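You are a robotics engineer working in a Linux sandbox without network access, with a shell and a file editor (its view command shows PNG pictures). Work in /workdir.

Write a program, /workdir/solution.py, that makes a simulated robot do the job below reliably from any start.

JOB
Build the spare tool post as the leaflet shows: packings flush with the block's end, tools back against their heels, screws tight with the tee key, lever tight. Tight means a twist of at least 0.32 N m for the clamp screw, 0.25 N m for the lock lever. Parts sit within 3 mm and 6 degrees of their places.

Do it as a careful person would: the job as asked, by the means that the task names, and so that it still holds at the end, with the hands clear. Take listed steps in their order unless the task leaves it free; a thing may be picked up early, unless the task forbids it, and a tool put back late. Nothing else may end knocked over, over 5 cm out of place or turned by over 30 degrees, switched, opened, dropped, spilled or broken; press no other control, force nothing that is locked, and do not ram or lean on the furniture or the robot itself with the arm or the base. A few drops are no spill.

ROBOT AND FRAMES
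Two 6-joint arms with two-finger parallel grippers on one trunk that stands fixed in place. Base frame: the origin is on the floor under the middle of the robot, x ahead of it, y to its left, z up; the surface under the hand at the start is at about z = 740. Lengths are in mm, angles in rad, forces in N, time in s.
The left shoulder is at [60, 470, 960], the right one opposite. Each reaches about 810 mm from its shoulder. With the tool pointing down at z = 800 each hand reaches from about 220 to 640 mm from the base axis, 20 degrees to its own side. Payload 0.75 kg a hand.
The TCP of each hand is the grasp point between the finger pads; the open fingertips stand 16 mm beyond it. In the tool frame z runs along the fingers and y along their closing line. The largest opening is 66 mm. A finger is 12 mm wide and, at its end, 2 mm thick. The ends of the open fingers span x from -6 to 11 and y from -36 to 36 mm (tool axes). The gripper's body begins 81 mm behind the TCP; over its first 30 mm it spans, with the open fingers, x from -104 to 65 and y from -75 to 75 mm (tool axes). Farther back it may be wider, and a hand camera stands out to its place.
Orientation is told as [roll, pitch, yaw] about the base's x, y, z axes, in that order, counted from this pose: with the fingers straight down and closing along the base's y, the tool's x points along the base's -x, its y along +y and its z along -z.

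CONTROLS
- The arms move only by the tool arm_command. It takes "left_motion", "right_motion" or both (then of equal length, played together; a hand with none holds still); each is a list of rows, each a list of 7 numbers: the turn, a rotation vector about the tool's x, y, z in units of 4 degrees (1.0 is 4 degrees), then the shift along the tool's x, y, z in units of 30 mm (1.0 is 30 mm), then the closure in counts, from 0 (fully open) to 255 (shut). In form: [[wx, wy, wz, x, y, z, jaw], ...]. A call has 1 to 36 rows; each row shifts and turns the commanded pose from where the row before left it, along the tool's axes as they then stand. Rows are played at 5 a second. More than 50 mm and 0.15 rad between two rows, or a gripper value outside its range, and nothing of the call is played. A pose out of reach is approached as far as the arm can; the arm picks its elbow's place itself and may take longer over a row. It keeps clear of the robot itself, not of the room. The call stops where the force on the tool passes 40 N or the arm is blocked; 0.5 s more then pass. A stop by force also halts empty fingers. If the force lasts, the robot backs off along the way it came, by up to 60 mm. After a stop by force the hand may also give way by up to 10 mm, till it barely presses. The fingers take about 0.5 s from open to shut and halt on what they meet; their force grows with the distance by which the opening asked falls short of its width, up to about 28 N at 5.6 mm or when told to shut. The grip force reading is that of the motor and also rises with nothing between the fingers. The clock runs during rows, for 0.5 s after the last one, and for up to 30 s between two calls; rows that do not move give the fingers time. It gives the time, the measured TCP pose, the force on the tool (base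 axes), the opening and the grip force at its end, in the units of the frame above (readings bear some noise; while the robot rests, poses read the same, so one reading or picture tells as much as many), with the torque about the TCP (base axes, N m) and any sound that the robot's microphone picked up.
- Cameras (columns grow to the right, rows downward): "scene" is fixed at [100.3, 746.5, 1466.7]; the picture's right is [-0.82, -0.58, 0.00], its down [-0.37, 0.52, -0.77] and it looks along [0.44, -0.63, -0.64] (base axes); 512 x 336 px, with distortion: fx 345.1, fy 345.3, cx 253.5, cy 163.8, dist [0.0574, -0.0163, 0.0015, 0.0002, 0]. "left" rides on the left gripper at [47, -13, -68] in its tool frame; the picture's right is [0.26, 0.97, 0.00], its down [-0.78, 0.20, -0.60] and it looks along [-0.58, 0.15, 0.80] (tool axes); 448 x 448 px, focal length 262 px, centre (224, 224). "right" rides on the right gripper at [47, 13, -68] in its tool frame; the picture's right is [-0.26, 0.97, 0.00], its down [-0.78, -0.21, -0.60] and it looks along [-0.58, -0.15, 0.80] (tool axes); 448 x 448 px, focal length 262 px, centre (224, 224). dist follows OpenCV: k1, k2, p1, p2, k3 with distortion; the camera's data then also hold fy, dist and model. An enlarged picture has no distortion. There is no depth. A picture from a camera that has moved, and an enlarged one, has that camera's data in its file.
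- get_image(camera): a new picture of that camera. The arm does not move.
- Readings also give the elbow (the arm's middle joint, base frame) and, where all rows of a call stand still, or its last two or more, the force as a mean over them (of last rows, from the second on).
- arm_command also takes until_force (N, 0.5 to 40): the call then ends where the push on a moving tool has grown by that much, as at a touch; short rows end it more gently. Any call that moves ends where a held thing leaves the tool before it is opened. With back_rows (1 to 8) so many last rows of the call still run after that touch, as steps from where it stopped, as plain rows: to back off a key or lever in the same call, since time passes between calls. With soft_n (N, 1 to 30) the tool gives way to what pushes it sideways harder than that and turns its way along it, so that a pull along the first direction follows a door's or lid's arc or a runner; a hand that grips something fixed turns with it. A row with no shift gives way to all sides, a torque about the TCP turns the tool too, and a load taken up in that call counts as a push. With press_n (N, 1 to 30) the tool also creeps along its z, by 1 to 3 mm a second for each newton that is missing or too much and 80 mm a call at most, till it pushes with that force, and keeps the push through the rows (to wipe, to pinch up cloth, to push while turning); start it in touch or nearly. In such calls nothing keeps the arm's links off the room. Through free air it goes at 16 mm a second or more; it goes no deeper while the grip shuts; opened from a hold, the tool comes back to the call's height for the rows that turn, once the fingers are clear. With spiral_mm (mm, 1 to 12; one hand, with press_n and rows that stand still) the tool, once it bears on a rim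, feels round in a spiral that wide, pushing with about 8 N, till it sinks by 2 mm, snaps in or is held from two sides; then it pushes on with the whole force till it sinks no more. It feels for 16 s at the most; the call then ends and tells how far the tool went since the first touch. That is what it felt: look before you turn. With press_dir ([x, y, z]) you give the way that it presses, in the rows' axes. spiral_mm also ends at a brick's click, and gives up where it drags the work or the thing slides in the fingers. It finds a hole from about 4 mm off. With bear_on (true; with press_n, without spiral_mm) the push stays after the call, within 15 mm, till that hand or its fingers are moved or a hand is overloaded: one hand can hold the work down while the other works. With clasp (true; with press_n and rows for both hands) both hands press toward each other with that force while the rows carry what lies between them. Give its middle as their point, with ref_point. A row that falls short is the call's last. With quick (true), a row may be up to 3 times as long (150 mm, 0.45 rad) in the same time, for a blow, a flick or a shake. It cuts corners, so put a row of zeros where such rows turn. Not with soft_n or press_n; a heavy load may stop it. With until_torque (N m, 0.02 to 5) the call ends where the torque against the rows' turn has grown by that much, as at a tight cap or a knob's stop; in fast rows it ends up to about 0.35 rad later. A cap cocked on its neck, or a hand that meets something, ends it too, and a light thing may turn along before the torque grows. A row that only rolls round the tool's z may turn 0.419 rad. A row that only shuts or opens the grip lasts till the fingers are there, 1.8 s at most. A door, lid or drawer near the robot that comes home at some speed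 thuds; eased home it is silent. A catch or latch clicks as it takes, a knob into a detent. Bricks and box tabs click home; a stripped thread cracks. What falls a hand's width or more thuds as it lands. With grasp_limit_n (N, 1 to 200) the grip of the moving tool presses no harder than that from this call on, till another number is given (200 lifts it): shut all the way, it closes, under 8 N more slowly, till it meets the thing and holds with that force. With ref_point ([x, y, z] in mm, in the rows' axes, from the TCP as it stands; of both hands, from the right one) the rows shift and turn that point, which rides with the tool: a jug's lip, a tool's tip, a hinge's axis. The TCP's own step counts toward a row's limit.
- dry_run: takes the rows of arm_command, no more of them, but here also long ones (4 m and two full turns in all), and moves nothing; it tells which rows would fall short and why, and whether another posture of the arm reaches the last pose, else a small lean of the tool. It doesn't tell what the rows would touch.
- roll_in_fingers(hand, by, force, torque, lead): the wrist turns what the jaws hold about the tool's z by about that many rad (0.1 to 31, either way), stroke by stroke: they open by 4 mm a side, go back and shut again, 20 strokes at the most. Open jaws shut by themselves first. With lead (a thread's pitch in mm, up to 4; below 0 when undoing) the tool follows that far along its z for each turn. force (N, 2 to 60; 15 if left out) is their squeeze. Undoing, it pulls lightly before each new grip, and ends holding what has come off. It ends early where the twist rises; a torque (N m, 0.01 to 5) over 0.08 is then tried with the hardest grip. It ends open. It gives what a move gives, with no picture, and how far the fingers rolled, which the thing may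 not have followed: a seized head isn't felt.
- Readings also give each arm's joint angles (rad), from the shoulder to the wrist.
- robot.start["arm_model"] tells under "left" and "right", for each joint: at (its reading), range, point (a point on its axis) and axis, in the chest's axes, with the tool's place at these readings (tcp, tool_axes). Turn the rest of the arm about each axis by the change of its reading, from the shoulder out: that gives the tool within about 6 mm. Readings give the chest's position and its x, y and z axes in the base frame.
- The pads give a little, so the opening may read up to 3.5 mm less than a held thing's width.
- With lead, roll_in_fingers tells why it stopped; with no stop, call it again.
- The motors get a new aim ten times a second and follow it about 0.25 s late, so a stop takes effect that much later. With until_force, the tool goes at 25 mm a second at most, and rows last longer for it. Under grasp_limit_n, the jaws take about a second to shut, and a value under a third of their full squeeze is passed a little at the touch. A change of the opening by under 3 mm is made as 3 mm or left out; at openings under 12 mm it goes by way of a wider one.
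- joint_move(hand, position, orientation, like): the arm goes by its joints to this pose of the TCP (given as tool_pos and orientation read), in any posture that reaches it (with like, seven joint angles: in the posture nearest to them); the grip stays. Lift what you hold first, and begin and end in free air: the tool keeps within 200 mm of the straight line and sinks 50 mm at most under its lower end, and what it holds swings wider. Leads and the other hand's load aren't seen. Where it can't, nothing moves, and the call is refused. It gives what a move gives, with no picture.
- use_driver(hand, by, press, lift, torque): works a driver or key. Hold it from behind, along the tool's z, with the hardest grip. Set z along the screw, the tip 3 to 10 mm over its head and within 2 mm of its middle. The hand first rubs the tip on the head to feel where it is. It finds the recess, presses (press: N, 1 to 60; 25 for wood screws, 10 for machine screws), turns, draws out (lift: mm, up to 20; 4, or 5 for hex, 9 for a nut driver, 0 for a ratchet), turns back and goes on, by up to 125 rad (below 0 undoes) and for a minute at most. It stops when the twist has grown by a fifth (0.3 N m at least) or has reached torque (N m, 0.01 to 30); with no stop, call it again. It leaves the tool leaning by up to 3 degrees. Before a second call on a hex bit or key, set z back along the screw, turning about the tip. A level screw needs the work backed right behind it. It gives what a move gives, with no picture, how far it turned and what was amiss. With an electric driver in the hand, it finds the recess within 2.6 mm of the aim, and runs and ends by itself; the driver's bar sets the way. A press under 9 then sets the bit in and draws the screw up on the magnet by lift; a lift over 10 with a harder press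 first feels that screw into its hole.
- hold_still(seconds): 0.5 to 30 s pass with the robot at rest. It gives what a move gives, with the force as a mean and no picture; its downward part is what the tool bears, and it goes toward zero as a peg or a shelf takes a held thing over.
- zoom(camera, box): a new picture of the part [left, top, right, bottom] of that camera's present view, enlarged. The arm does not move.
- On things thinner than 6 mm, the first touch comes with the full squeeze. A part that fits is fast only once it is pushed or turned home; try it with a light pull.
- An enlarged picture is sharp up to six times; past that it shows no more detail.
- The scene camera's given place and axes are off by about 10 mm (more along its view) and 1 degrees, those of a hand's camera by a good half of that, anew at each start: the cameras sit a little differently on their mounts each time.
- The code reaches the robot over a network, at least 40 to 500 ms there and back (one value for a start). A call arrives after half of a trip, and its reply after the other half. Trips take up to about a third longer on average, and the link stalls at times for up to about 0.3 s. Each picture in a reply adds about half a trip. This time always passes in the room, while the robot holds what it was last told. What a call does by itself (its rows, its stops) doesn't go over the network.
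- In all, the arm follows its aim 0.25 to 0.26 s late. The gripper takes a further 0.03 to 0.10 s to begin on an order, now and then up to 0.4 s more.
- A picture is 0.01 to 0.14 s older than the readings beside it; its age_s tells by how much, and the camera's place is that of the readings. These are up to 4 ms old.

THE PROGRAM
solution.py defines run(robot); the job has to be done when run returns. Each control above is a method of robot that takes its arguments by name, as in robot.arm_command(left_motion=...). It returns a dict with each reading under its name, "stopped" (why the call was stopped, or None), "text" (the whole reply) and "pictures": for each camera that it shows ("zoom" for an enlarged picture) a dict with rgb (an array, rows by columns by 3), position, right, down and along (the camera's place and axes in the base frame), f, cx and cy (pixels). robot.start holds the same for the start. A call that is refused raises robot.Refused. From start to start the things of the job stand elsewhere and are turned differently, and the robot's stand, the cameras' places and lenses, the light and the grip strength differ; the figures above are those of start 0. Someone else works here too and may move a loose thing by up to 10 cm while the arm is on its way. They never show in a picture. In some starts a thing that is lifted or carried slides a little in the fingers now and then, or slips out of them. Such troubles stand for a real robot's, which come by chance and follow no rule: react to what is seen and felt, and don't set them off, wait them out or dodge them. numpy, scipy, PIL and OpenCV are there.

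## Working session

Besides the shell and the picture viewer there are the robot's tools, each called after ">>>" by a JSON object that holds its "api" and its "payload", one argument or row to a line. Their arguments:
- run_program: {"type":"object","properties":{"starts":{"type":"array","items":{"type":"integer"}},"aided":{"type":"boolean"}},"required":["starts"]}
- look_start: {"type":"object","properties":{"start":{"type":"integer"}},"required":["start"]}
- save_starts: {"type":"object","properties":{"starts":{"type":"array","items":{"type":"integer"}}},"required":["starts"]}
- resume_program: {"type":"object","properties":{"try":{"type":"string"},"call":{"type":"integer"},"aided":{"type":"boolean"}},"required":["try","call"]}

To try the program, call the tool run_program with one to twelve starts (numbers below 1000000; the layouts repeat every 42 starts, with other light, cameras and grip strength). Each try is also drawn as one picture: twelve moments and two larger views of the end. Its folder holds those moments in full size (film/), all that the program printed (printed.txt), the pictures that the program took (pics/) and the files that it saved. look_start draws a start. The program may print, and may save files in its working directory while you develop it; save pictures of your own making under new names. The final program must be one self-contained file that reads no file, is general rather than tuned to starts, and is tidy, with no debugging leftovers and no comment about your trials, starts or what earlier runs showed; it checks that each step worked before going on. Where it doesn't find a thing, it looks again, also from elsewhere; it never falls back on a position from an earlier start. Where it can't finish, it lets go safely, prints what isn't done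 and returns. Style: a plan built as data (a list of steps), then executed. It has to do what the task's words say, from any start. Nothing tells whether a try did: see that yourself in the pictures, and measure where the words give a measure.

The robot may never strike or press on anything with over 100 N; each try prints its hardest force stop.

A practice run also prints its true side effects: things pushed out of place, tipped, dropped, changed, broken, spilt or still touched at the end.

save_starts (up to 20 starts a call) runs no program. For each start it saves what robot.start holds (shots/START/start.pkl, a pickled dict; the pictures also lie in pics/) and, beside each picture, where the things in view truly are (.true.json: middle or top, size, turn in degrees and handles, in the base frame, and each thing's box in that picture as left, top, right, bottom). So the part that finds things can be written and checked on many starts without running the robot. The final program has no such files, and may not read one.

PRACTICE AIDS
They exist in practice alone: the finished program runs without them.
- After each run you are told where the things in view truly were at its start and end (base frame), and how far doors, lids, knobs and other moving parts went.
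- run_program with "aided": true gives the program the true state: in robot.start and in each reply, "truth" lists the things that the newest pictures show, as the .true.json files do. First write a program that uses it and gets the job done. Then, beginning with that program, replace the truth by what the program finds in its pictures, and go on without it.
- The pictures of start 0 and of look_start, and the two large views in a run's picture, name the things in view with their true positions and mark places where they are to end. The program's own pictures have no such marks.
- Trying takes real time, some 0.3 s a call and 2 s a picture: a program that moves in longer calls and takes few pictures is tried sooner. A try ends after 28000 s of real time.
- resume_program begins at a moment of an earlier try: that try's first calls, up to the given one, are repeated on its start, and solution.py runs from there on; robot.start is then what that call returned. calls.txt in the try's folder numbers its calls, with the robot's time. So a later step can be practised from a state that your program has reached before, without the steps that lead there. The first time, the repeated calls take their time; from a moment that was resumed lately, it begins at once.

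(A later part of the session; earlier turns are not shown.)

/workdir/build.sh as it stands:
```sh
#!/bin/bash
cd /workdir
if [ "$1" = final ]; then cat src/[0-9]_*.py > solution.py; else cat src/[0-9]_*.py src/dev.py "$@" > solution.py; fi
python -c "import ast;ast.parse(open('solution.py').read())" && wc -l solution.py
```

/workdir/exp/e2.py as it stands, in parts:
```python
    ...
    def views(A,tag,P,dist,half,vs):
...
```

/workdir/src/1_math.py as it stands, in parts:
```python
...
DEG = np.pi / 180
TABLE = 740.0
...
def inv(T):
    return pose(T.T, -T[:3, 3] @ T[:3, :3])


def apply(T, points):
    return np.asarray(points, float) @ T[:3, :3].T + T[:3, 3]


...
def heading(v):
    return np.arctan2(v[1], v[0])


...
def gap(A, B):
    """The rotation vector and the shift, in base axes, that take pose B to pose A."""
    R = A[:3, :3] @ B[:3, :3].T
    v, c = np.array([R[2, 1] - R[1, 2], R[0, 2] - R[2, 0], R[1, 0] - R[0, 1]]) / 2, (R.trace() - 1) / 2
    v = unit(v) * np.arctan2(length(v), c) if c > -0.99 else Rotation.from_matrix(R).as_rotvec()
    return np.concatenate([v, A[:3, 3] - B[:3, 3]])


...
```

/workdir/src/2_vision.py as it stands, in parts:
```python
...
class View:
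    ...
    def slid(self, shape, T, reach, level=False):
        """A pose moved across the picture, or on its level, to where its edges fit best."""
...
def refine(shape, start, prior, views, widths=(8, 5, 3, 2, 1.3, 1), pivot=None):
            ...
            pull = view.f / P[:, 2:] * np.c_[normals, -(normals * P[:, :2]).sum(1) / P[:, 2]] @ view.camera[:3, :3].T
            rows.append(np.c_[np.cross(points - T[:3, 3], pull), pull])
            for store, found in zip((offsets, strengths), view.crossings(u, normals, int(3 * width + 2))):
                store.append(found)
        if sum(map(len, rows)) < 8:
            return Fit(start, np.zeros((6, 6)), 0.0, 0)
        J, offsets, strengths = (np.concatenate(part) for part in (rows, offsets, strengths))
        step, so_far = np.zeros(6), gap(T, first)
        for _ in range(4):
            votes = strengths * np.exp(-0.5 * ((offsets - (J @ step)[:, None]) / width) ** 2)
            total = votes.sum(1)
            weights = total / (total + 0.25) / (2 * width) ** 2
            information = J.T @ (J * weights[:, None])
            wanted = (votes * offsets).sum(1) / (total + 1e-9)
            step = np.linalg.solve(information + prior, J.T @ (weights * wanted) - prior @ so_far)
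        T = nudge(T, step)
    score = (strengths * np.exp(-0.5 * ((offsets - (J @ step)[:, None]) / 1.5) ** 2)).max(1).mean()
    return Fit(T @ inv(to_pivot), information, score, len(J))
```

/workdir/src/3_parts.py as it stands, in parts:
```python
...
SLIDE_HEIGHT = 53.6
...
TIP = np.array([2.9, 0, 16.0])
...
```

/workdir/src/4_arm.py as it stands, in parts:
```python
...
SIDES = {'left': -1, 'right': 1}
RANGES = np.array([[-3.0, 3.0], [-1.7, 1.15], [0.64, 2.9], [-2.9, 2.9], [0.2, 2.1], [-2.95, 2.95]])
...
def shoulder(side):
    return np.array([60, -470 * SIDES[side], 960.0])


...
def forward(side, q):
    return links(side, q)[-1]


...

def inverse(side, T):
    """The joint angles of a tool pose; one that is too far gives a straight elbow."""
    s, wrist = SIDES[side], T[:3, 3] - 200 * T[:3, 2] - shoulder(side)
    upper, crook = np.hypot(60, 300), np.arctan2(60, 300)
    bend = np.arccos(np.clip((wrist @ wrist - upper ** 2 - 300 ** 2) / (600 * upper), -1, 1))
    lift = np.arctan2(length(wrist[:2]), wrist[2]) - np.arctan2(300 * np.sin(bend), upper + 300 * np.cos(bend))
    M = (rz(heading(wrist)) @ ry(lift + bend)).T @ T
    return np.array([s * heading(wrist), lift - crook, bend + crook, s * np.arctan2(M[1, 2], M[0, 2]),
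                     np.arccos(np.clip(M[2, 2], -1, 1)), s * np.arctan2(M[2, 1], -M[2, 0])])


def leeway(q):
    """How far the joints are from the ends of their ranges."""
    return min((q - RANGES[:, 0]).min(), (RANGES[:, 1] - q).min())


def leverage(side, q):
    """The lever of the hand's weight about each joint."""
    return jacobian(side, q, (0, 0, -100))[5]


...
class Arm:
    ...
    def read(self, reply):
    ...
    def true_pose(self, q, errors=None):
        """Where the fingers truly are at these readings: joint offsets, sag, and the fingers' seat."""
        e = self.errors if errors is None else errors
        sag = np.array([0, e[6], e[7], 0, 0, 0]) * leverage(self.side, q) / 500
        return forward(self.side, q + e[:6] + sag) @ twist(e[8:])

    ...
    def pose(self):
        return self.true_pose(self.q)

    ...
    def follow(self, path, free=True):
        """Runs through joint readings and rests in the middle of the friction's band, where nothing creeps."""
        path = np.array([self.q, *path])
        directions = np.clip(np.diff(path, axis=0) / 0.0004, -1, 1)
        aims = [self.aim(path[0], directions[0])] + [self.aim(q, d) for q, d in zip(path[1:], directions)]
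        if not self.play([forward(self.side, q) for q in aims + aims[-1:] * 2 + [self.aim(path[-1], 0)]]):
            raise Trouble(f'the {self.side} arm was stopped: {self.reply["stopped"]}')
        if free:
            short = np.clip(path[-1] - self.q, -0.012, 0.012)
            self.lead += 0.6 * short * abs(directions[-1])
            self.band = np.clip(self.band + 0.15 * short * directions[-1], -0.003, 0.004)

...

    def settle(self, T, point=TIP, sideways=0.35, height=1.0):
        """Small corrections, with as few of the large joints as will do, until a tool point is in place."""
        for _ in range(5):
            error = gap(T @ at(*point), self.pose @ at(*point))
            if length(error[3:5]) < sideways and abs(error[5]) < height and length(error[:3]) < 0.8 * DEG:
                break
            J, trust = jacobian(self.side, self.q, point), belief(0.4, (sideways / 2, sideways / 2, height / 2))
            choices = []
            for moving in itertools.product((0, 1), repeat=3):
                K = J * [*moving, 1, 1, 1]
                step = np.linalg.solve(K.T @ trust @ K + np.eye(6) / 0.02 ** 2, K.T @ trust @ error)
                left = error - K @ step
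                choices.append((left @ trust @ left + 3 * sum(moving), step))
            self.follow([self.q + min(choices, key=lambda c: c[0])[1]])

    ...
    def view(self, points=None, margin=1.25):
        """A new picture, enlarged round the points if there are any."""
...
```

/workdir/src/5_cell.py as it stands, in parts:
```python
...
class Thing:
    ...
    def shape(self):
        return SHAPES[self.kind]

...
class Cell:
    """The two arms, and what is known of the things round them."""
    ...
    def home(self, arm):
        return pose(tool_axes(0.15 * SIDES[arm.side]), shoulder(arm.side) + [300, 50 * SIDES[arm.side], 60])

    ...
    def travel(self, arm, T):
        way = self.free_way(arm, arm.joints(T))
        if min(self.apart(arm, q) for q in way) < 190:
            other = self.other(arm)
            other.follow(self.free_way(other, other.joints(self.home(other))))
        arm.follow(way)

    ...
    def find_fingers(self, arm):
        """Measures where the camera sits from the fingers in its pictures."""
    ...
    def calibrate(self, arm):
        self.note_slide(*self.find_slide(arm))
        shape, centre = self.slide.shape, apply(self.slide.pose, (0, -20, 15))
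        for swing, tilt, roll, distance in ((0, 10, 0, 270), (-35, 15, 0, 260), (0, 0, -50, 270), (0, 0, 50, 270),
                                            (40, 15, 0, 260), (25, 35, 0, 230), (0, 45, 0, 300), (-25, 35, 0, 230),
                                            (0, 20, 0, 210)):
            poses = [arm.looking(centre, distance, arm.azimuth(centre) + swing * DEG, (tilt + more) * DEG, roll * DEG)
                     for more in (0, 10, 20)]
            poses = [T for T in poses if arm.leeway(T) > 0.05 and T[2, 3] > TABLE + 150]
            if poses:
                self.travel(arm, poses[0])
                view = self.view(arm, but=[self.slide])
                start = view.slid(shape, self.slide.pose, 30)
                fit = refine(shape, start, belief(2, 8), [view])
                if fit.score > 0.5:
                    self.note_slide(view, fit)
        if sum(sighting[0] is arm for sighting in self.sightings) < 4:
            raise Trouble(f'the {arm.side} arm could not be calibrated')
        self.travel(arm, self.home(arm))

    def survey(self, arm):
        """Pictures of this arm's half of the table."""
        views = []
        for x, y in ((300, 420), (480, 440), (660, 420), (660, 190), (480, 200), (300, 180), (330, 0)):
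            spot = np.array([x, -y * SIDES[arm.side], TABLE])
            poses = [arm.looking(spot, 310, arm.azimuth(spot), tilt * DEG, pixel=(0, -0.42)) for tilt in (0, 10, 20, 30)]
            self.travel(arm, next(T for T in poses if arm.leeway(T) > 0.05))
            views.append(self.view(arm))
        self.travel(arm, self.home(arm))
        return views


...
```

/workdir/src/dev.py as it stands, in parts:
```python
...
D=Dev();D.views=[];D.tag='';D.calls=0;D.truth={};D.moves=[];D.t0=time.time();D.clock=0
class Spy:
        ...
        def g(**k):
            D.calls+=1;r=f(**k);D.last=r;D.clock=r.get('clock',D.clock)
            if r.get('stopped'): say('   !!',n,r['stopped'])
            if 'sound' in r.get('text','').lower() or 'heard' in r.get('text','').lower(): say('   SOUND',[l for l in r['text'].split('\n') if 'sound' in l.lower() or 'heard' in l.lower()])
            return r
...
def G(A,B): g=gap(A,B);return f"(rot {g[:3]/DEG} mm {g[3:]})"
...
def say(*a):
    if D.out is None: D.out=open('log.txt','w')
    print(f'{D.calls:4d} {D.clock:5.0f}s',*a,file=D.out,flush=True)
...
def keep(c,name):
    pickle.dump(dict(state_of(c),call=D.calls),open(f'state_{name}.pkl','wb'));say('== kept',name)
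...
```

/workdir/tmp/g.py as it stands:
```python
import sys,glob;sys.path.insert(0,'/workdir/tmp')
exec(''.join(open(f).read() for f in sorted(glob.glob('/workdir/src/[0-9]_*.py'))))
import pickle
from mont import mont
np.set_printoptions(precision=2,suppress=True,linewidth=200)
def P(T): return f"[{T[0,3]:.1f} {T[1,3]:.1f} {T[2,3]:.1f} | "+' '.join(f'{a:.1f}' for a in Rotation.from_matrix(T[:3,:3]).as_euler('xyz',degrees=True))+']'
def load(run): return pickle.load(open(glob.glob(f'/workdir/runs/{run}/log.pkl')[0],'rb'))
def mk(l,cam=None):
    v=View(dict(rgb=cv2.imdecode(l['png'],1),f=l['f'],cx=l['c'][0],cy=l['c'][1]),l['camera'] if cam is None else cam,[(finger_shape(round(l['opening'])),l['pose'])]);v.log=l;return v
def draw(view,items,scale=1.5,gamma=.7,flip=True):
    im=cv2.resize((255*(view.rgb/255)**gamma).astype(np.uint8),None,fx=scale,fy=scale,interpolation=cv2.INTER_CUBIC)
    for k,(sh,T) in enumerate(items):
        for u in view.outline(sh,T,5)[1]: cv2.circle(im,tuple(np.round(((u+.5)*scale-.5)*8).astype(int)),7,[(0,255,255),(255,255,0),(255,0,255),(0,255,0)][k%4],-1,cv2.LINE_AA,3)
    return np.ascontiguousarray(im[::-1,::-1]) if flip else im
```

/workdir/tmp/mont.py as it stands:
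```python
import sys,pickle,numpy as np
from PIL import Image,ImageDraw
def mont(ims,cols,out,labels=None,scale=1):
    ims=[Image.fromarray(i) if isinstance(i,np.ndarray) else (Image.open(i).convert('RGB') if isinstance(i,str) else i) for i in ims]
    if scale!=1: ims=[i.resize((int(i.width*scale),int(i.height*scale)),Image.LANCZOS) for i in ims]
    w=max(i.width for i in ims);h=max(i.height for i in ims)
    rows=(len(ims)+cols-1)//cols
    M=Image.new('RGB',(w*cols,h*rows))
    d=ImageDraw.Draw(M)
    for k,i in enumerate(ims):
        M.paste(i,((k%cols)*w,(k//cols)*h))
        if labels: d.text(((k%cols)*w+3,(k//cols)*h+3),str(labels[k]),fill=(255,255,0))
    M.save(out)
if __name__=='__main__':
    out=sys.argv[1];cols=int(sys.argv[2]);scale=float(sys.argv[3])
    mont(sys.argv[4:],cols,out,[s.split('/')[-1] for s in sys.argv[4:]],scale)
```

View /workdir/tmp/m.png

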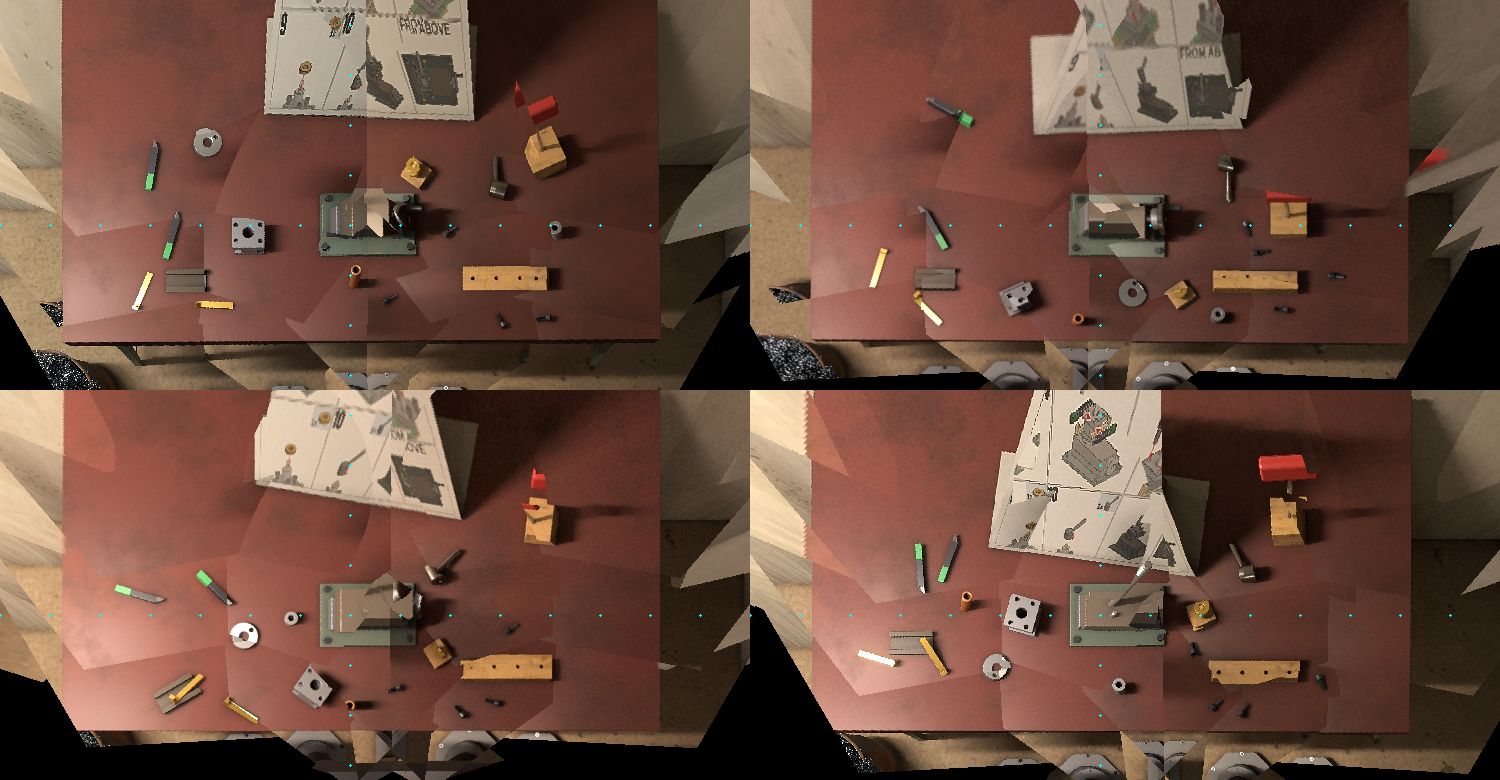

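```bash
cd /workdir && python - <<'E'
import re
p='src/4_arm.py';s=open(p).read()
s=s.replace("self.lead += 0.6 * short","self.lead += 0.25 * short").replace("self.band + 0.15 * short","self.band + 0.06 * short")
s=s.replace("def settle(self, T, point=TIP, sideways=0.35, height=1.0):","def settle(self, T, point=TIP, sideways=0.6, height=1.0):").replace("        for _ in range(5):\n            error = gap(T @","        for _ in range(4):\n            error = gap(T @")
a=s.index("def inverse(");b=s.index("def leverage(")
s=s[:a]+'''def inverse(side, T):
    """The joint angles of one tool pose or many; a pose that is too far gives a straight elbow."""
    s, wrist = SIDES[side], (T[..., :3, 3] - 200 * T[..., :3, 2] - shoulder(side)).T
    upper, crook = np.hypot(60, 300), np.arctan2(60, 300)
    bend = np.arccos(np.clip(((wrist ** 2).sum(0) - upper ** 2 - 300 ** 2) / (600 * upper), -1, 1))
    lift = np.arctan2(np.hypot(*wrist[:2]), wrist[2]) - np.arctan2(300 * np.sin(bend), upper + 300 * np.cos(bend))
    forearm = Rotation.from_euler('ZY', np.transpose([heading(wrist), lift + bend]))
    x, y, z = (forearm.inv().as_matrix() @ T[..., :3, :3]).T
    return np.transpose([s * heading(wrist), lift - crook, bend + crook, s * heading(z),
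                         np.arccos(np.clip(z[2], -1, 1)), s * np.arctan2(y[2], -x[2])])


def leeway(q):
    """How far the joints are from the ends of their ranges."""
    return np.minimum(q - RANGES[:, 0], RANGES[:, 1] - q).min(-1)


'''+s[b:]
open(p,'w').write(s)
p='src/5_cell.py';s=open(p).read()
s=s.replace("view = self.view(arm, but=[self.slide])\n                start = view.slid(shape, self.slide.pose, 30)","view = self.view(arm, apply(self.slide.pose, shape.corners), but=[self.slide], margin=1.1)\n                start = view.slid(shape, self.slide.pose, 40)")
s=s.replace("""((300, 420), (480, 440), (660, 420), (660, 190), (480, 200), (300, 180), (330, 0)):
            spot = np.array([x, -y * SIDES[arm.side], TABLE])""","""((-160, 420), (0, 430), (150, 380), (130, 170), (-10, 220), (-160, 220), (-150, 30)):
            spot = self.slide.pose[:3, 3] + [x, -y * SIDES[arm.side], -SLIDE_HEIGHT]""").replace("for tilt in (0, 10, 20, 30)]\n            self.travel(arm, next","for tilt in range(0, 70, 10)]\n            self.travel(arm, next")
open(p,'w').write(s)
E
cat > exp/x1.py <<'E'
def experiment(robot):
    c=Cell(robot)
    for a in c.arms:
        D.tag='fingers';l=a.lens;c.find_fingers(a);say(a.side,G(a.lens,l),max(f[2] for f in D.views[-1]['fits']));c.travel(a,c.home(a))
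    for a in c.arms:
        D.tag='calib';c.calibrate(a);say(a.side,P(c.slide.pose),len(c.sightings))
    for a in c.arms: say(a.side,a.errors/np.r_[[DEG]*11,1,1,1],a.lead*1000,a.band*1000)
    R=np.array([gap(a.true_pose(q)@T,c.slide.pose) for a,q,T,w in c.sightings]);say('resid',R.std(0)/np.r_[[DEG]*3,1,1,1])
    for a in c.arms:
        D.tag='survey';c.survey(a)
    keep(c,'survey')
E
cat > tmp/t.py <<'E'
exec(open('/workdir/tmp/g.py').read())
import time
q=np.array([[.3,.2,1.4,.5,1.,-.7],[-.3,.1,1.1,-.5,1.2,.7]])
for s in SIDES:
    T=np.array([forward(s,x) for x in q]);print(inverse(s,T),inverse(s,T[0]),leeway(q))
t=time.time();[inverse(s,T[0]) for _ in range(1000)];print(time.time()-t)
E
python tmp/t.py; ./build.sh exp/x1.py
```

```text
[[ 0.3  0.2  1.4  0.5  1.  -0.7]
 [-0.3  0.1  1.1 -0.5  1.2  0.7]] [ 0.3  0.2  1.4  0.5  1.  -0.7] [0.76 0.46]
[[ 0.3  0.2  1.4  0.5  1.  -0.7]
 [-0.3  0.1  1.1 -0.5  1.2  0.7]] [ 0.3  0.2  1.4  0.5  1.  -0.7] [0.76 0.46]
0.050306081771850586
919 solution.py
```

>>> {"api": "run_program", "payload": {
  "starts": [0,1,2,3,4,5,6,7,8,9,10,11],
  "aided": true
}}

```text
start 0: the program ran to its end; ended at 165 s after 74 calls; force stops 0; side effects: none; picture: runs/017_start0/film.png
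truly, at the start (base frame, mm): bronze pivot sleeve middle [442.0, 23.0, 764.0], turned 88.0 degrees; seating ring middle [723.0, 318.0, 744.0], turned 32.0 degrees; slotted tool block middle [529.0, 233.0, 761.0], turned 90.0 degrees; heeled packing middle [431.0, 447.0, 748.0], turned -113.0 degrees; green lathe tool middle [679.0, 426.0, 746.0], turned -100.0 degrees; heeled packing middle [402.0, 303.0, 748.0], turned 177.0 degrees; green lathe tool middle [540.0, 388.0, 746.0], turned -107.0 degrees; tall post collar middle [542.0, -382.0, 754.0], turned 34.0 degrees; brass thrust washer middle [659.0, -107.0, 762.0], turned -126.0 degrees; clamp screw middle [412.0, -49.0, 745.0], turned -64.0 degrees; clamp screw middle [546.0, -171.0, 745.0], turned -115.0 degrees; clamp screw middle [367.0, -268.0, 745.0], turned 87.0 degrees; clamp screw middle [370.0, -354.0, 745.0], turned 96.0 degrees; lock lever middle [650.0, -264.0, 751.0], turned -16.0 degrees; screw block middle [450.0, -280.0, 751.0], turned -90.0 degrees; washer peg middle [659.0, -107.0, 752.0], turned -126.0 degrees
truly, at the end (base frame, mm): bronze pivot sleeve middle [442.0, 23.0, 764.0], turned 88.0 degrees; seating ring middle [723.0, 318.0, 744.0], turned 32.0 degrees; slotted tool block middle [529.0, 233.0, 761.0], turned 90.0 degrees; heeled packing middle [431.0, 447.0, 748.0], turned -113.0 degrees; green lathe tool middle [679.0, 426.0, 746.0], turned -100.0 degrees; heeled packing middle [402.0, 303.0, 748.0], turned 177.0 degrees; green lathe tool middle [540.0, 388.0, 746.0], turned -107.0 degrees; tall post collar middle [542.0, -382.0, 754.0], turned 34.0 degrees; brass thrust washer middle [659.0, -107.0, 762.0], turned -126.0 degrees; clamp screw middle [412.0, -49.0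, 745.0], turned -64.0 degrees; clamp screw middle [546.0, -171.0, 745.0], turned -115.0 degrees; clamp screw middle [367.0, -268.0, 745.0], turned 87.0 degrees; clamp screw middle [370.0, -354.0, 745.0], turned 96.0 degrees; lock lever middle [650.0, -264.0, 751.0], turned -16.0 degrees; packing rest middle [450.0, 360.0, 747.0], turned -90.0 degrees; screw block middle [450.0, -280.0, 751.0], turned -90.0 degrees

start 1: the program ran to its end; ended at 143 s after 74 calls; force stops 0; side effects: none; picture: runs/017_start1/film.png
truly, at the start (base frame, mm): bronze pivot sleeve middle [318.0, 27.0, 764.0], turned 170.0 degrees; seating ring middle [374.0, -84.0, 744.0], turned 79.0 degrees; slotted tool block middle [363.0, 148.0, 761.0], turned 24.0 degrees; heeled packing middle [421.0, 425.0, 748.0], turned 73.0 degrees; green lathe tool middle [731.0, 282.0, 746.0], turned -29.0 degrees; heeled packing middle [339.0, 325.0, 748.0], turned 136.0 degrees; green lathe tool middle [503.0, 311.0, 746.0], turned -60.0 degrees; tall post collar middle [328.0, -252.0, 754.0], turned 21.0 degrees; brass thrust washer middle [373.0, -180.0, 762.0], turned -55.0 degrees; clamp screw middle [504.0, -311.0, 745.0], turned -159.0 degrees; clamp screw middle [460.0, -343.0, 745.0], turned -81.0 degrees; clamp screw middle [345.0, -383.0, 745.0], turned 144.0 degrees; clamp screw middle [412.0, -492.0, 745.0], turned -95.0 degrees; lock lever middle [601.0, -270.0, 751.0], turned 164.0 degrees; packing rest middle [400.0, 310.0, 747.0], turned -90.0 degrees; washer peg middle [373.0, -180.0, 752.0], turned -55.0 degrees
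truly, at the end (base frame, mm): bronze pivot sleeve middle [318.0, 27.0, 764.0], turned 170.0 degrees; seating ring middle [374.0, -84.0, 744.0], turned 79.0 degrees; slotted tool block middle [363.0, 148.0, 761.0], turned 24.0 degrees; green lathe tool middle [731.0, 282.0, 746.0], turned -29.0 degrees; tall post collar middle [328.0, -252.0, 754.0], turned 21.0 degrees; brass thrust washer middle [373.0, -180.0, 762.0], turned -55.0 degrees; clamp screw middle [504.0, -311.0, 745.0], turned -159.0 degrees; clamp screw middle [460.0, -343.0, 745.0], turned -81.0 degrees; clamp screw middle [345.0, -383.0, 745.0], turned 144.0 degrees; clamp screw middle [412.0, -492.0, 745.0], turned -95.0 degrees; lock lever middle [601.0, -270.0, 751.0], turned 164.0 degrees; red tee key middle [520.0, -400.0, 799.0], turned -89.0 degrees; screw block middle [400.0, -330.0, 751.0], turned -90.0 degrees; key block middle [520.0, -400.0, 757.0], turned -89.0 degrees; washer peg middle [373.0, -180.0, 752.0], turned -55.0 degrees

start 2: the program ran to its end; ended at 161 s after 74 calls; force stops 0; side effects: none; picture: runs/017_start2/film.png
truly, at the start (base frame, mm): bronze pivot sleeve middle [280.0, 77.0, 764.0], turned -25.0 degrees; seating ring middle [418.0, 291.0, 744.0], turned 42.0 degrees; slotted tool block middle [311.0, 159.0, 761.0], turned -125.0 degrees; heeled packing middle [313.0, 408.0, 758.0], turned -132.0 degrees; green lathe tool middle [499.0, 500.0, 746.0], turned 163.0 degrees; heeled packing middle [270.0, 300.0, 748.0], turned 148.0 degrees; green lathe tool middle [510.0, 351.0, 746.0], turned 136.0 degrees; tall post collar middle [451.0, 201.0, 754.0], turned -41.0 degrees; brass thrust washer middle [383.0, -95.0, 762.0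], turned -57.0 degrees; clamp screw middle [312.0, -7.0, 745.0], turned 110.0 degrees; clamp screw middle [433.0, -240.0, 745.0], turned -59.0 degrees; clamp screw middle [288.0, -202.0, 745.0], turned 133.0 degrees; clamp screw middle [269.0, -139.0, 745.0], turned 43.0 degrees; lock lever middle [555.0, -114.0, 751.0], turned -61.0 degrees; washer peg middle [383.0, -95.0, 752.0], turned -57.0 degrees; screw block middle [350.0, -230.0, 751.0], turned -90.0 degrees
truly, at the end (base frame, mm): bronze pivot sleeve middle [280.0, 77.0, 764.0], turned -25.0 degrees; seating ring middle [418.0, 291.0, 744.0], turned 42.0 degrees; slotted tool block middle [311.0, 159.0, 761.0], turned -125.0 degrees; heeled packing middle [313.0, 408.0, 758.0], turned -132.0 degrees; green lathe tool middle [499.0, 500.0, 746.0], turned 163.0 degrees; heeled packing middle [270.0, 300.0, 748.0], turned 148.0 degrees; green lathe tool middle [510.0, 351.0, 746.0], turned 136.0 degrees; tall post collar middle [451.0, 201.0, 754.0], turned -41.0 degrees; brass thrust washer middle [383.0, -95.0, 762.0], turned -57.0 degrees; clamp screw middle [312.0, -7.0, 745.0], turned 110.0 degrees; clamp screw middle [433.0, -240.0, 745.0], turned -59.0 degrees; lock lever middle [555.0, -114.0, 751.0], turned -61.0 degrees; packing rest middle [303.0, 427.0, 747.0], turned -59.0 degrees; screw block middle [350.0, -230.0, 751.0], turned -90.0 degrees; red tee key middle [635.0, -302.0, 799.0], turned -97.0 degrees; key block middle [635.0, -302.0, 757.0], turned -97.0 degrees

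start 3: the program ran to its end; ended at 146 s after 68 calls; force stops 0; side effects: none; picture: runs/017_start3/film.png
truly, at the start (base frame, mm): bronze pivot sleeve middle [526.0, 402.0, 764.0], turned -176.0 degrees; seating ring middle [406.0, 340.0, 744.0], turned -102.0 degrees; slotted tool block middle [500.0, 279.0, 761.0], turned 165.0 degrees; heeled packing middle [424.0, 574.0, 748.0], turned -17.0 degrees; green lathe tool middle [601.0, 488.0, 746.0], turned 94.0 degrees; heeled packing middle [427.0, 461.0, 761.0], turned -58.0 degrees; green lathe tool middle [622.0, 432.0, 746.0], turned -110.0 degrees; tall post collar middle [363.0, 90.0, 754.0], turned 147.0 degrees; brass thrust washer middle [508.0, -73.0, 762.0], turned -66.0 degrees; clamp screw middle [443.0, -57.0, 745.0], turned 9.0 degrees; clamp screw middle [322.0, -161.0, 745.0], turned -92.0 degrees; clamp screw middle [332.0, -103.0, 745.0], turned -50.0 degrees; clamp screw middle [376.0, -313.0, 745.0], turned -149.0 degrees; lock lever middle [616.0, -155.0, 751.0], turned 10.0 degrees; screw block middle [400.0, -180.0, 751.0], turned -90.0 degrees; packing rest middle [454.0, 506.0, 747.0], turned -89.0 degrees
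truly, at the end (base frame, mm): bronze pivot sleeve middle [526.0, 402.0, 764.0], turned -176.0 degrees; seating ring middle [406.0, 340.0, 744.0], turned -102.0 degrees; slotted tool block middle [500.0, 279.0, 761.0], turned 165.0 degrees; heeled packing middle [424.0, 574.0, 748.0], turned -17.0 degrees; green lathe tool middle [601.0, 488.0, 746.0], turned 94.0 degrees; heeled packing middle [427.0, 461.0, 761.0], turned -58.0 degrees; green lathe tool middle [622.0, 432.0, 746.0], turned -110.0 degrees; tall post collar middle [363.0, 90.0, 754.0], turned 147.0 degrees; brass thrust washer middle [508.0, -73.0, 762.0], turned -66.0 degrees; clamp screw middle [443.0, -57.0, 745.0], turned 9.0 degrees; clamp screw middle [322.0, -161.0, 745.0], turned -92.0 degrees; clamp screw middle [332.0, -103.0, 745.0], turned -50.0 degrees; clamp screw middle [376.0, -313.0, 745.0], turned -149.0 degrees; lock lever middle [616.0, -155.0, 751.0], turned 10.0 degrees; packing rest middle [454.0, 506.0, 747.0], turned -89.0 degrees; screw block middle [400.0, -180.0, 751.0], turned -90.0 degrees

start 4: the program ran to its end; ended at 135 s after 70 calls; force stops 0; side effects: none; picture: runs/017_start4/film.png
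truly, at the start (base frame, mm): bronze pivot sleeve middle [542.0, 260.0, 764.0], turned 172.0 degrees; seating ring middle [372.0, 184.0, 744.0], turned 14.0 degrees; slotted tool block middle [615.0, 236.0, 761.0], turned -170.0 degrees; heeled packing middle [460.0, 421.0, 748.0], turned 159.0 degrees; green lathe tool middle [644.0, 507.0, 746.0], turned 136.0 degrees; heeled packing middle [344.0, 391.0, 748.0], turned -9.0 degrees; green lathe tool middle [612.0, 414.0, 746.0], turned -115.0 degrees; tall post collar middle [594.0, -153.0, 754.0], turned 171.0 degrees; brass thrust washer middle [525.0, -175.0, 762.0], turned -79.0 degrees; clamp screw middle [372.0, 76.0, 745.0], turned -21.0 degrees; clamp screw middle [367.0, -20.0, 745.0], turned 176.0 degrees; clamp screw middle [491.0, -120.0, 745.0], turned -154.0 degrees; clamp screw middle [428.0, -292.0, 745.0], turned 30.0 degrees; lock lever middle [626.0, -86.0, 751.0], turned 2.0 degrees; screw block middle [400.0, -180.0, 751.0], turned -90.0 degrees; washer peg middle [525.0, -175.0, 752.0], turned -79.0 degrees
truly, at the end (base frame, mm): bronze pivot sleeve middle [542.0, 260.0, 764.0], turned 172.0 degrees; seating ring middle [372.0, 184.0, 744.0], turned 14.0 degrees; slotted tool block middle [615.0, 236.0, 761.0], turned -170.0 degrees; heeled packing middle [460.0, 421.0, 748.0], turned 159.0 degrees; green lathe tool middle [644.0, 507.0, 746.0], turned 136.0 degrees; heeled packing middle [344.0, 391.0, 748.0], turned -9.0 degrees; green lathe tool middle [612.0, 414.0, 746.0], turned -115.0 degrees; tall post collar middle [594.0, -153.0, 754.0], turned 171.0 degrees; brass thrust washer middle [525.0, -175.0, 762.0], turned -79.0 degrees; clamp screw middle [372.0, 76.0, 745.0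], turned -21.0 degrees; clamp screw middle [491.0, -120.0, 745.0], turned -154.0 degrees; clamp screw middle [428.0, -292.0, 745.0], turned 30.0 degrees; lock lever middle [626.0, -86.0, 751.0], turned 2.0 degrees; packing rest middle [400.0, 460.0, 747.0], turned -90.0 degrees; screw block middle [400.0, -180.0, 751.0], turned -90.0 degrees; washer peg middle [525.0, -175.0, 752.0], turned -79.0 degrees

start 5: the program ran to its end; ended at 144 s after 74 calls; force stops 0; side effects: none; picture: runs/017_start5/film.png
truly, at the start (base frame, mm): bronze pivot sleeve middle [536.0, 247.0, 764.0], turned -28.0 degrees; seating ring middle [429.0, 171.0, 744.0], turned -32.0 degrees; slotted tool block middle [538.0, 152.0, 761.0], turned -47.0 degrees; heeled packing middle [316.0, 380.0, 748.0], turned 26.0 degrees; green lathe tool middle [515.0, 449.0, 746.0], turned -137.0 degrees; heeled packing middle [425.0, 167.0, 756.0], turned -152.0 degrees; green lathe tool middle [677.0, 281.0, 746.0], turned -56.0 degrees; tall post collar middle [566.0, -243.0, 754.0], turned -49.0 degrees; brass thrust washer middle [466.0, -204.0, 762.0], turned -90.0 degrees; clamp screw middle [347.0, -240.0, 745.0], turned -112.0 degrees; clamp screw middle [527.0, -194.0, 745.0], turned -159.0 degrees; clamp screw middle [296.0, -315.0, 745.0], turned -156.0 degrees; clamp screw middle [329.0, -375.0, 745.0], turned -166.0 degrees; lock lever middle [493.0, -381.0, 751.0], turned -70.0 degrees; washer peg middle [466.0, -204.0, 752.0], turned -90.0 degrees; screw block middle [400.0, -330.0, 751.0], turned -90.0 degrees
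truly, at the end (base frame, mm): bronze pivot sleeve middle [536.0, 247.0, 764.0], turned -28.0 degrees; seating ring middle [429.0, 171.0, 744.0], turned -32.0 degrees; slotted tool block middle [538.0, 152.0, 761.0], turned -47.0 degrees; heeled packing middle [316.0, 380.0, 748.0], turned 26.0 degrees; green lathe tool middle [515.0, 449.0, 746.0], turned -137.0 degrees; heeled packing middle [425.0, 167.0, 756.0], turned -152.0 degrees; green lathe tool middle [677.0, 281.0, 746.0], turned -56.0 degrees; tall post collar middle [566.0, -243.0, 754.0], turned -49.0 degrees; brass thrust washer middle [466.0, -204.0, 762.0], turned -90.0 degrees; clamp screw middle [347.0, -240.0, 745.0], turned -112.0 degrees; clamp screw middle [527.0, -194.0, 745.0], turned -159.0 degrees; clamp screw middle [296.0, -315.0, 745.0], turned -156.0 degrees; clamp screw middle [329.0, -375.0, 745.0], turned -166.0 degrees; lock lever middle [493.0, -381.0, 751.0], turned -70.0 degrees; screw block middle [400.0, -330.0, 751.0], turned -90.0 degrees; packing rest middle [400.0, 310.0, 747.0], turned -90.0 degrees

start 6: the program ran to its end; ended at 150 s after 74 calls; force stops 0; side effects: none; picture: runs/017_start6/film.png
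truly, at the start (base frame, mm): bronze pivot sleeve middle [667.0, 163.0, 764.0], turned 2.0 degrees; seating ring middle [301.0, 100.0, 744.0], turned -91.0 degrees; slotted tool block middle [515.0, 159.0, 761.0], turned 30.0 degrees; heeled packing middle [276.0, 394.0, 748.0], turned 156.0 degrees; green lathe tool middle [646.0, 445.0, 746.0], turned -119.0 degrees; heeled packing middle [467.0, 248.0, 748.0], turned -118.0 degrees; green lathe tool middle [579.0, 251.0, 746.0], turned 72.0 degrees; tall post collar middle [440.0, -280.0, 754.0], turned 96.0 degrees; brass thrust washer middle [382.0, -145.0, 762.0], turned -118.0 degrees; clamp screw middle [289.0, -174.0, 745.0], turned 126.0 degrees; clamp screw middle [264.0, -127.0, 745.0], turned -158.0 degrees; clamp screw middle [273.0, -224.0, 745.0], turned -154.0 degrees; clamp screw middle [271.0, -387.0, 745.0], turned -103.0 degrees; lock lever middle [559.0, -183.0, 751.0], turned -90.0 degrees; washer peg middle [382.0, -145.0, 752.0], turned -118.0 degrees; packing rest middle [484.0, 311.0, 747.0], turned -93.0 degrees
truly, at the end (base frame, mm): bronze pivot sleeve middle [667.0, 163.0, 764.0], turned 2.0 degrees; seating ring middle [301.0, 100.0, 744.0], turned -91.0 degrees; slotted tool block middle [515.0, 159.0, 761.0], turned 30.0 degrees; heeled packing middle [276.0, 394.0, 748.0], turned 156.0 degrees; green lathe tool middle [646.0, 445.0, 746.0], turned -119.0 degrees; heeled packing middle [467.0, 248.0, 748.0], turned -118.0 degrees; green lathe tool middle [579.0, 251.0, 746.0], turned 72.0 degrees; tall post collar middle [440.0, -280.0, 754.0], turned 96.0 degrees; brass thrust washer middle [382.0, -145.0, 762.0], turned -118.0 degrees; clamp screw middle [271.0, -387.0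, 745.0], turned -103.0 degrees; lock lever middle [559.0, -183.0, 751.0], turned -90.0 degrees; screw block middle [350.0, -280.0, 751.0], turned -90.0 degrees; red tee key middle [581.0, -305.0, 799.0], turned -62.0 degrees; packing rest middle [484.0, 311.0, 747.0], turned -93.0 degrees; key block middle [581.0, -305.0, 757.0], turned -62.0 degrees; washer peg middle [382.0, -145.0, 752.0], turned -118.0 degrees

start 7: the program ran to its end; ended at 138 s after 70 calls; force stops 0; side effects: none; picture: runs/017_start7/film.png
truly, at the start (base frame, mm): bronze pivot sleeve middle [593.0, -220.0, 764.0], turned -105.0 degrees; seating ring middle [526.0, 167.0, 744.0], turned -57.0 degrees; slotted tool block middle [407.0, 139.0, 761.0], turned 87.0 degrees; heeled packing middle [452.0, 349.0, 748.0], turned 98.0 degrees; green lathe tool middle [658.0, 256.0, 746.0], turned 159.0 degrees; heeled packing middle [461.0, 255.0, 759.0], turned 42.0 degrees; green lathe tool middle [552.0, 327.0, 746.0], turned 4.0 degrees; tall post collar middle [476.0, -392.0, 754.0], turned 105.0 degrees; brass thrust washer middle [493.0, -314.0, 762.0], turned -60.0 degrees; clamp screw middle [326.0, -281.0, 745.0], turned 135.0 degrees; clamp screw middle [327.0, -215.0, 745.0], turned 168.0 degrees; clamp screw middle [399.0, -257.0, 745.0], turned -71.0 degrees; clamp screw middle [327.0, -457.0, 745.0], turned -63.0 degrees; lock lever middle [590.0, -333.0, 762.0], turned -118.0 degrees; washer peg middle [493.0, -314.0, 752.0], turned -60.0 degrees; screw block middle [400.0, -380.0, 751.0], turned -90.0 degrees
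truly, at the end (base frame, mm): bronze pivot sleeve middle [593.0, -220.0, 764.0], turned -105.0 degrees; slotted tool block middle [407.0, 139.0, 761.0], turned 87.0 degrees; heeled packing middle [452.0, 349.0, 748.0], turned 98.0 degrees; green lathe tool middle [658.0, 256.0, 746.0], turned 159.0 degrees; heeled packing middle [461.0, 255.0, 759.0], turned 42.0 degrees; green lathe tool middle [552.0, 327.0, 746.0], turned 4.0 degrees; tall post collar middle [476.0, -392.0, 754.0], turned 105.0 degrees; brass thrust washer middle [493.0, -314.0, 762.0], turned -60.0 degrees; clamp screw middle [326.0, -281.0, 745.0], turned 135.0 degrees; clamp screw middle [327.0, -215.0, 745.0], turned 168.0 degrees; clamp screw middle [399.0, -257.0, 745.0], turned -71.0 degrees; clamp screw middle [327.0, -457.0, 745.0], turned -63.0 degrees; lock lever middle [590.0, -333.0, 762.0], turned -118.0 degrees; screw block middle [400.0, -380.0, 751.0], turned -90.0 degrees; red tee key middle [597.0, -438.0, 799.0], turned -65.0 degrees; washer peg middle [493.0, -314.0, 752.0], turned -60.0 degrees

start 8: the program ran to its end; ended at 147 s after 74 calls; force stops 0; side effects: none; picture: runs/017_start8/film.png
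truly, at the start (base frame, mm): bronze pivot sleeve middle [515.0, 498.0, 764.0], turned -117.0 degrees; seating ring middle [365.0, 283.0, 744.0], turned 5.0 degrees; slotted tool block middle [493.0, 220.0, 761.0], turned 13.0 degrees; heeled packing middle [311.0, 443.0, 751.0], turned 87.0 degrees; green lathe tool middle [665.0, 449.0, 746.0], turned -114.0 degrees; heeled packing middle [436.0, 424.0, 748.0], turned -125.0 degrees; green lathe tool middle [519.0, 373.0, 746.0], turned -125.0 degrees; tall post collar middle [585.0, -188.0, 754.0], turned 145.0 degrees; brass thrust washer middle [517.0, -221.0, 762.0], turned -81.0 degrees; clamp screw middle [424.0, -122.0, 745.0], turned 58.0 degrees; clamp screw middle [270.0, -137.0, 745.0], turned -157.0 degrees; clamp screw middle [287.0, -239.0, 745.0], turned -177.0 degrees; clamp screw middle [271.0, -187.0, 745.0], turned 176.0 degrees; lock lever middle [681.0, -151.0, 751.0], turned 127.0 degrees; screw block middle [350.0, -230.0, 751.0], turned -90.0 degrees; washer peg middle [517.0, -221.0, 752.0], turned -81.0 degrees
truly, at the end (base frame, mm): bronze pivot sleeve middle [515.0, 498.0, 764.0], turned -117.0 degrees; seating ring middle [365.0, 283.0, 744.0], turned 5.0 degrees; slotted tool block middle [493.0, 220.0, 761.0], turned 13.0 degrees; heeled packing middle [311.0, 443.0, 751.0], turned 87.0 degrees; green lathe tool middle [665.0, 449.0, 746.0], turned -114.0 degrees; heeled packing middle [436.0, 424.0, 748.0], turned -125.0 degrees; green lathe tool middle [519.0, 373.0, 746.0], turned -125.0 degrees; tall post collar middle [585.0, -188.0, 754.0], turned 145.0 degrees; brass thrust washer middle [517.0, -221.0, 762.0], turned -81.0 degrees; clamp screw middle [424.0, -122.0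, 745.0], turned 58.0 degrees; clamp screw middle [270.0, -137.0, 745.0], turned -157.0 degrees; clamp screw middle [287.0, -239.0, 745.0], turned -177.0 degrees; clamp screw middle [271.0, -187.0, 745.0], turned 176.0 degrees; lock lever middle [681.0, -151.0, 751.0], turned 127.0 degrees; red tee key middle [556.0, -321.0, 799.0], turned -65.0 degrees; packing rest middle [302.0, 401.0, 747.0], turned -94.0 degrees

start 9: the program ran to its end; ended at 138 s after 72 calls; force stops 0; side effects: none; picture: runs/017_start9/film.png
truly, at the start (base frame, mm): bronze pivot sleeve middle [650.0, 379.0, 764.0], turned -158.0 degrees; seating ring middle [390.0, -138.0, 744.0], turned 130.0 degrees; slotted tool block middle [429.0, 38.0, 761.0], turned 84.0 degrees; heeled packing middle [338.0, 298.0, 748.0], turned -58.0 degrees; green lathe tool middle [486.0, 248.0, 746.0], turned -162.0 degrees; heeled packing middle [377.0, 185.0, 748.0], turned 103.0 degrees; green lathe tool middle [591.0, 192.0, 746.0], turned 97.0 degrees; tall post collar middle [356.0, -222.0, 754.0], turned -6.0 degrees; brass thrust washer middle [571.0, -307.0, 762.0], turned -81.0 degrees; clamp screw middle [455.0, -285.0, 745.0], turned -50.0 degrees; clamp screw middle [321.0, -289.0, 745.0], turned -169.0 degrees; clamp screw middle [315.0, -388.0, 745.0], turned -129.0 degrees; clamp screw middle [483.0, -531.0, 745.0], turned 83.0 degrees; lock lever middle [591.0, -379.0, 751.0], turned 9.0 degrees; packing rest middle [400.0, 260.0, 747.0], turned -90.0 degrees; screw block middle [400.0, -380.0, 751.0], turned -90.0 degrees
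truly, at the end (base frame, mm): bronze pivot sleeve middle [650.0, 379.0, 764.0], turned -158.0 degrees; seating ring middle [390.0, -138.0, 744.0], turned 130.0 degrees; slotted tool block middle [429.0, 38.0, 761.0], turned 84.0 degrees; heeled packing middle [338.0, 298.0, 748.0], turned -58.0 degrees; tall post collar middle [356.0, -222.0, 754.0], turned -6.0 degrees; brass thrust washer middle [571.0, -307.0, 762.0], turned -81.0 degrees; clamp screw middle [455.0, -285.0, 745.0], turned -50.0 degrees; clamp screw middle [321.0, -289.0, 745.0], turned -169.0 degrees; clamp screw middle [315.0, -388.0, 745.0], turned -129.0 degrees; clamp screw middle [483.0, -531.0, 745.0], turned 83.0 degrees; lock lever middle [591.0, -379.0, 751.0], turned 9.0 degrees; screw block middle [400.0, -380.0, 751.0], turned -90.0 degrees; packing rest middle [400.0, 260.0, 747.0], turned -90.0 degrees; red tee key middle [661.0, -499.0, 799.0], turned -111.0 degrees; washer peg middle [571.0, -307.0, 752.0], turned -81.0 degrees; key block middle [661.0, -499.0, 757.0], turned -111.0 degrees

start 10: the program ran to its end; ended at 148 s after 74 calls; force stops 0; side effects: none; picture: runs/017_start10/film.png
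truly, at the start (base frame, mm): bronze pivot sleeve middle [333.0, -15.0, 764.0], turned -115.0 degrees; seating ring middle [590.0, 133.0, 744.0], turned 29.0 degrees; slotted tool block middle [469.0, 221.0, 761.0], turned 24.0 degrees; heeled packing middle [281.0, 448.0, 748.0], turned 68.0 degrees; green lathe tool middle [478.0, 519.0, 746.0], turned 7.0 degrees; heeled packing middle [371.0, 395.0, 758.0], turned 107.0 degrees; green lathe tool middle [327.0, 238.0, 746.0], turned 98.0 degrees; tall post collar middle [595.0, 13.0, 754.0], turned -141.0 degrees; brass thrust washer middle [559.0, -164.0, 762.0], turned -61.0 degrees; clamp screw middle [356.0, -126.0, 745.0], turned -107.0 degrees; clamp screw middle [393.0, -179.0, 745.0], turned 176.0 degrees; clamp screw middle [475.0, -201.0, 745.0], turned -119.0 degrees; clamp screw middle [416.0, -309.0, 745.0], turned -149.0 degrees; lock lever middle [693.0, -170.0, 751.0], turned -102.0 degrees; screw block middle [350.0, -280.0, 751.0], turned -90.0 degrees; red tee key middle [537.0, -321.0, 799.0], turned -109.0 degrees
truly, at the end (base frame, mm): bronze pivot sleeve middle [333.0, -15.0, 764.0], turned -115.0 degrees; seating ring middle [590.0, 133.0, 744.0], turned 29.0 degrees; slotted tool block middle [469.0, 221.0, 761.0], turned 24.0 degrees; heeled packing middle [281.0, 448.0, 748.0], turned 68.0 degrees; green lathe tool middle [478.0, 519.0, 746.0], turned 7.0 degrees; heeled packing middle [371.0, 395.0, 758.0], turned 107.0 degrees; green lathe tool middle [327.0, 238.0, 746.0], turned 98.0 degrees; tall post collar middle [595.0, 13.0, 754.0], turned -141.0 degrees; brass thrust washer middle [559.0, -164.0, 762.0], turned -61.0 degrees; clamp screw middle [356.0, -126.0,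 745.0], turned -107.0 degrees; clamp screw middle [393.0, -179.0, 745.0], turned 176.0 degrees; clamp screw middle [475.0, -201.0, 745.0], turned -119.0 degrees; clamp screw middle [416.0, -309.0, 745.0], turned -149.0 degrees; lock lever middle [693.0, -170.0, 751.0], turned -102.0 degrees; packing rest middle [331.0, 386.0, 747.0], turned -71.0 degrees; red tee key middle [537.0, -321.0, 799.0], turned -109.0 degrees

start 11: the program ran to its end; ended at 146 s after 74 calls; force stops 0; side effects: none; picture: runs/017_start11/film.png
truly, at the start (base frame, mm): bronze pivot sleeve middle [366.0, 102.0, 764.0], turned 80.0 degrees; seating ring middle [229.0, 233.0, 744.0], turned 55.0 degrees; slotted tool block middle [453.0, 166.0, 761.0], turned -178.0 degrees; heeled packing middle [236.0, 391.0, 748.0], turned 167.0 degrees; green lathe tool middle [343.0, 497.0, 746.0], turned -58.0 degrees; heeled packing middle [310.0, 252.0, 748.0], turned 169.0 degrees; green lathe tool middle [587.0, 338.0, 746.0], turned -72.0 degrees; tall post collar middle [306.0, 128.0, 754.0], turned -59.0 degrees; brass thrust washer middle [311.0, -124.0, 762.0], turned -116.0 degrees; clamp screw middle [233.0, -125.0, 745.0], turned -77.0 degrees; clamp screw middle [222.0, -249.0, 745.0], turned -170.0 degrees; clamp screw middle [363.0, -353.0, 745.0], turned -124.0 degrees; clamp screw middle [242.0, -368.0, 745.0], turned 96.0 degrees; lock lever middle [536.0, -223.0, 751.0], turned -161.0 degrees; washer peg middle [311.0, -124.0, 752.0], turned -116.0 degrees; screw block middle [300.0, -280.0, 751.0], turned -90.0 degrees
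truly, at the end (base frame, mm): bronze pivot sleeve middle [366.0, 102.0, 764.0], turned 80.0 degrees; seating ring middle [229.0, 233.0, 744.0], turned 55.0 degrees; slotted tool block middle [453.0, 166.0, 761.0], turned -178.0 degrees; heeled packing middle [236.0, 391.0, 748.0], turned 167.0 degrees; green lathe tool middle [343.0, 497.0, 746.0], turned -58.0 degrees; heeled packing middle [310.0, 252.0, 748.0], turned 169.0 degrees; green lathe tool middle [587.0, 338.0, 746.0], turned -72.0 degrees; tall post collar middle [306.0, 128.0, 754.0], turned -59.0 degrees; brass thrust washer middle [311.0, -124.0, 762.0], turned -116.0 degrees; clamp screw middle [233.0, -125.0, 745.0], turned -77.0 degrees; clamp screw middle [222.0, -249.0, 745.0], turned -170.0 degrees; clamp screw middle [363.0, -353.0, 745.0], turned -124.0 degrees; clamp screw middle [242.0, -368.0, 745.0], turned 96.0 degrees; lock lever middle [536.0, -223.0, 751.0], turned -161.0 degrees; red tee key middle [527.0, -367.0, 799.0], turned -57.0 degrees; packing rest middle [300.0, 360.0, 747.0], turned -90.0 degrees
```

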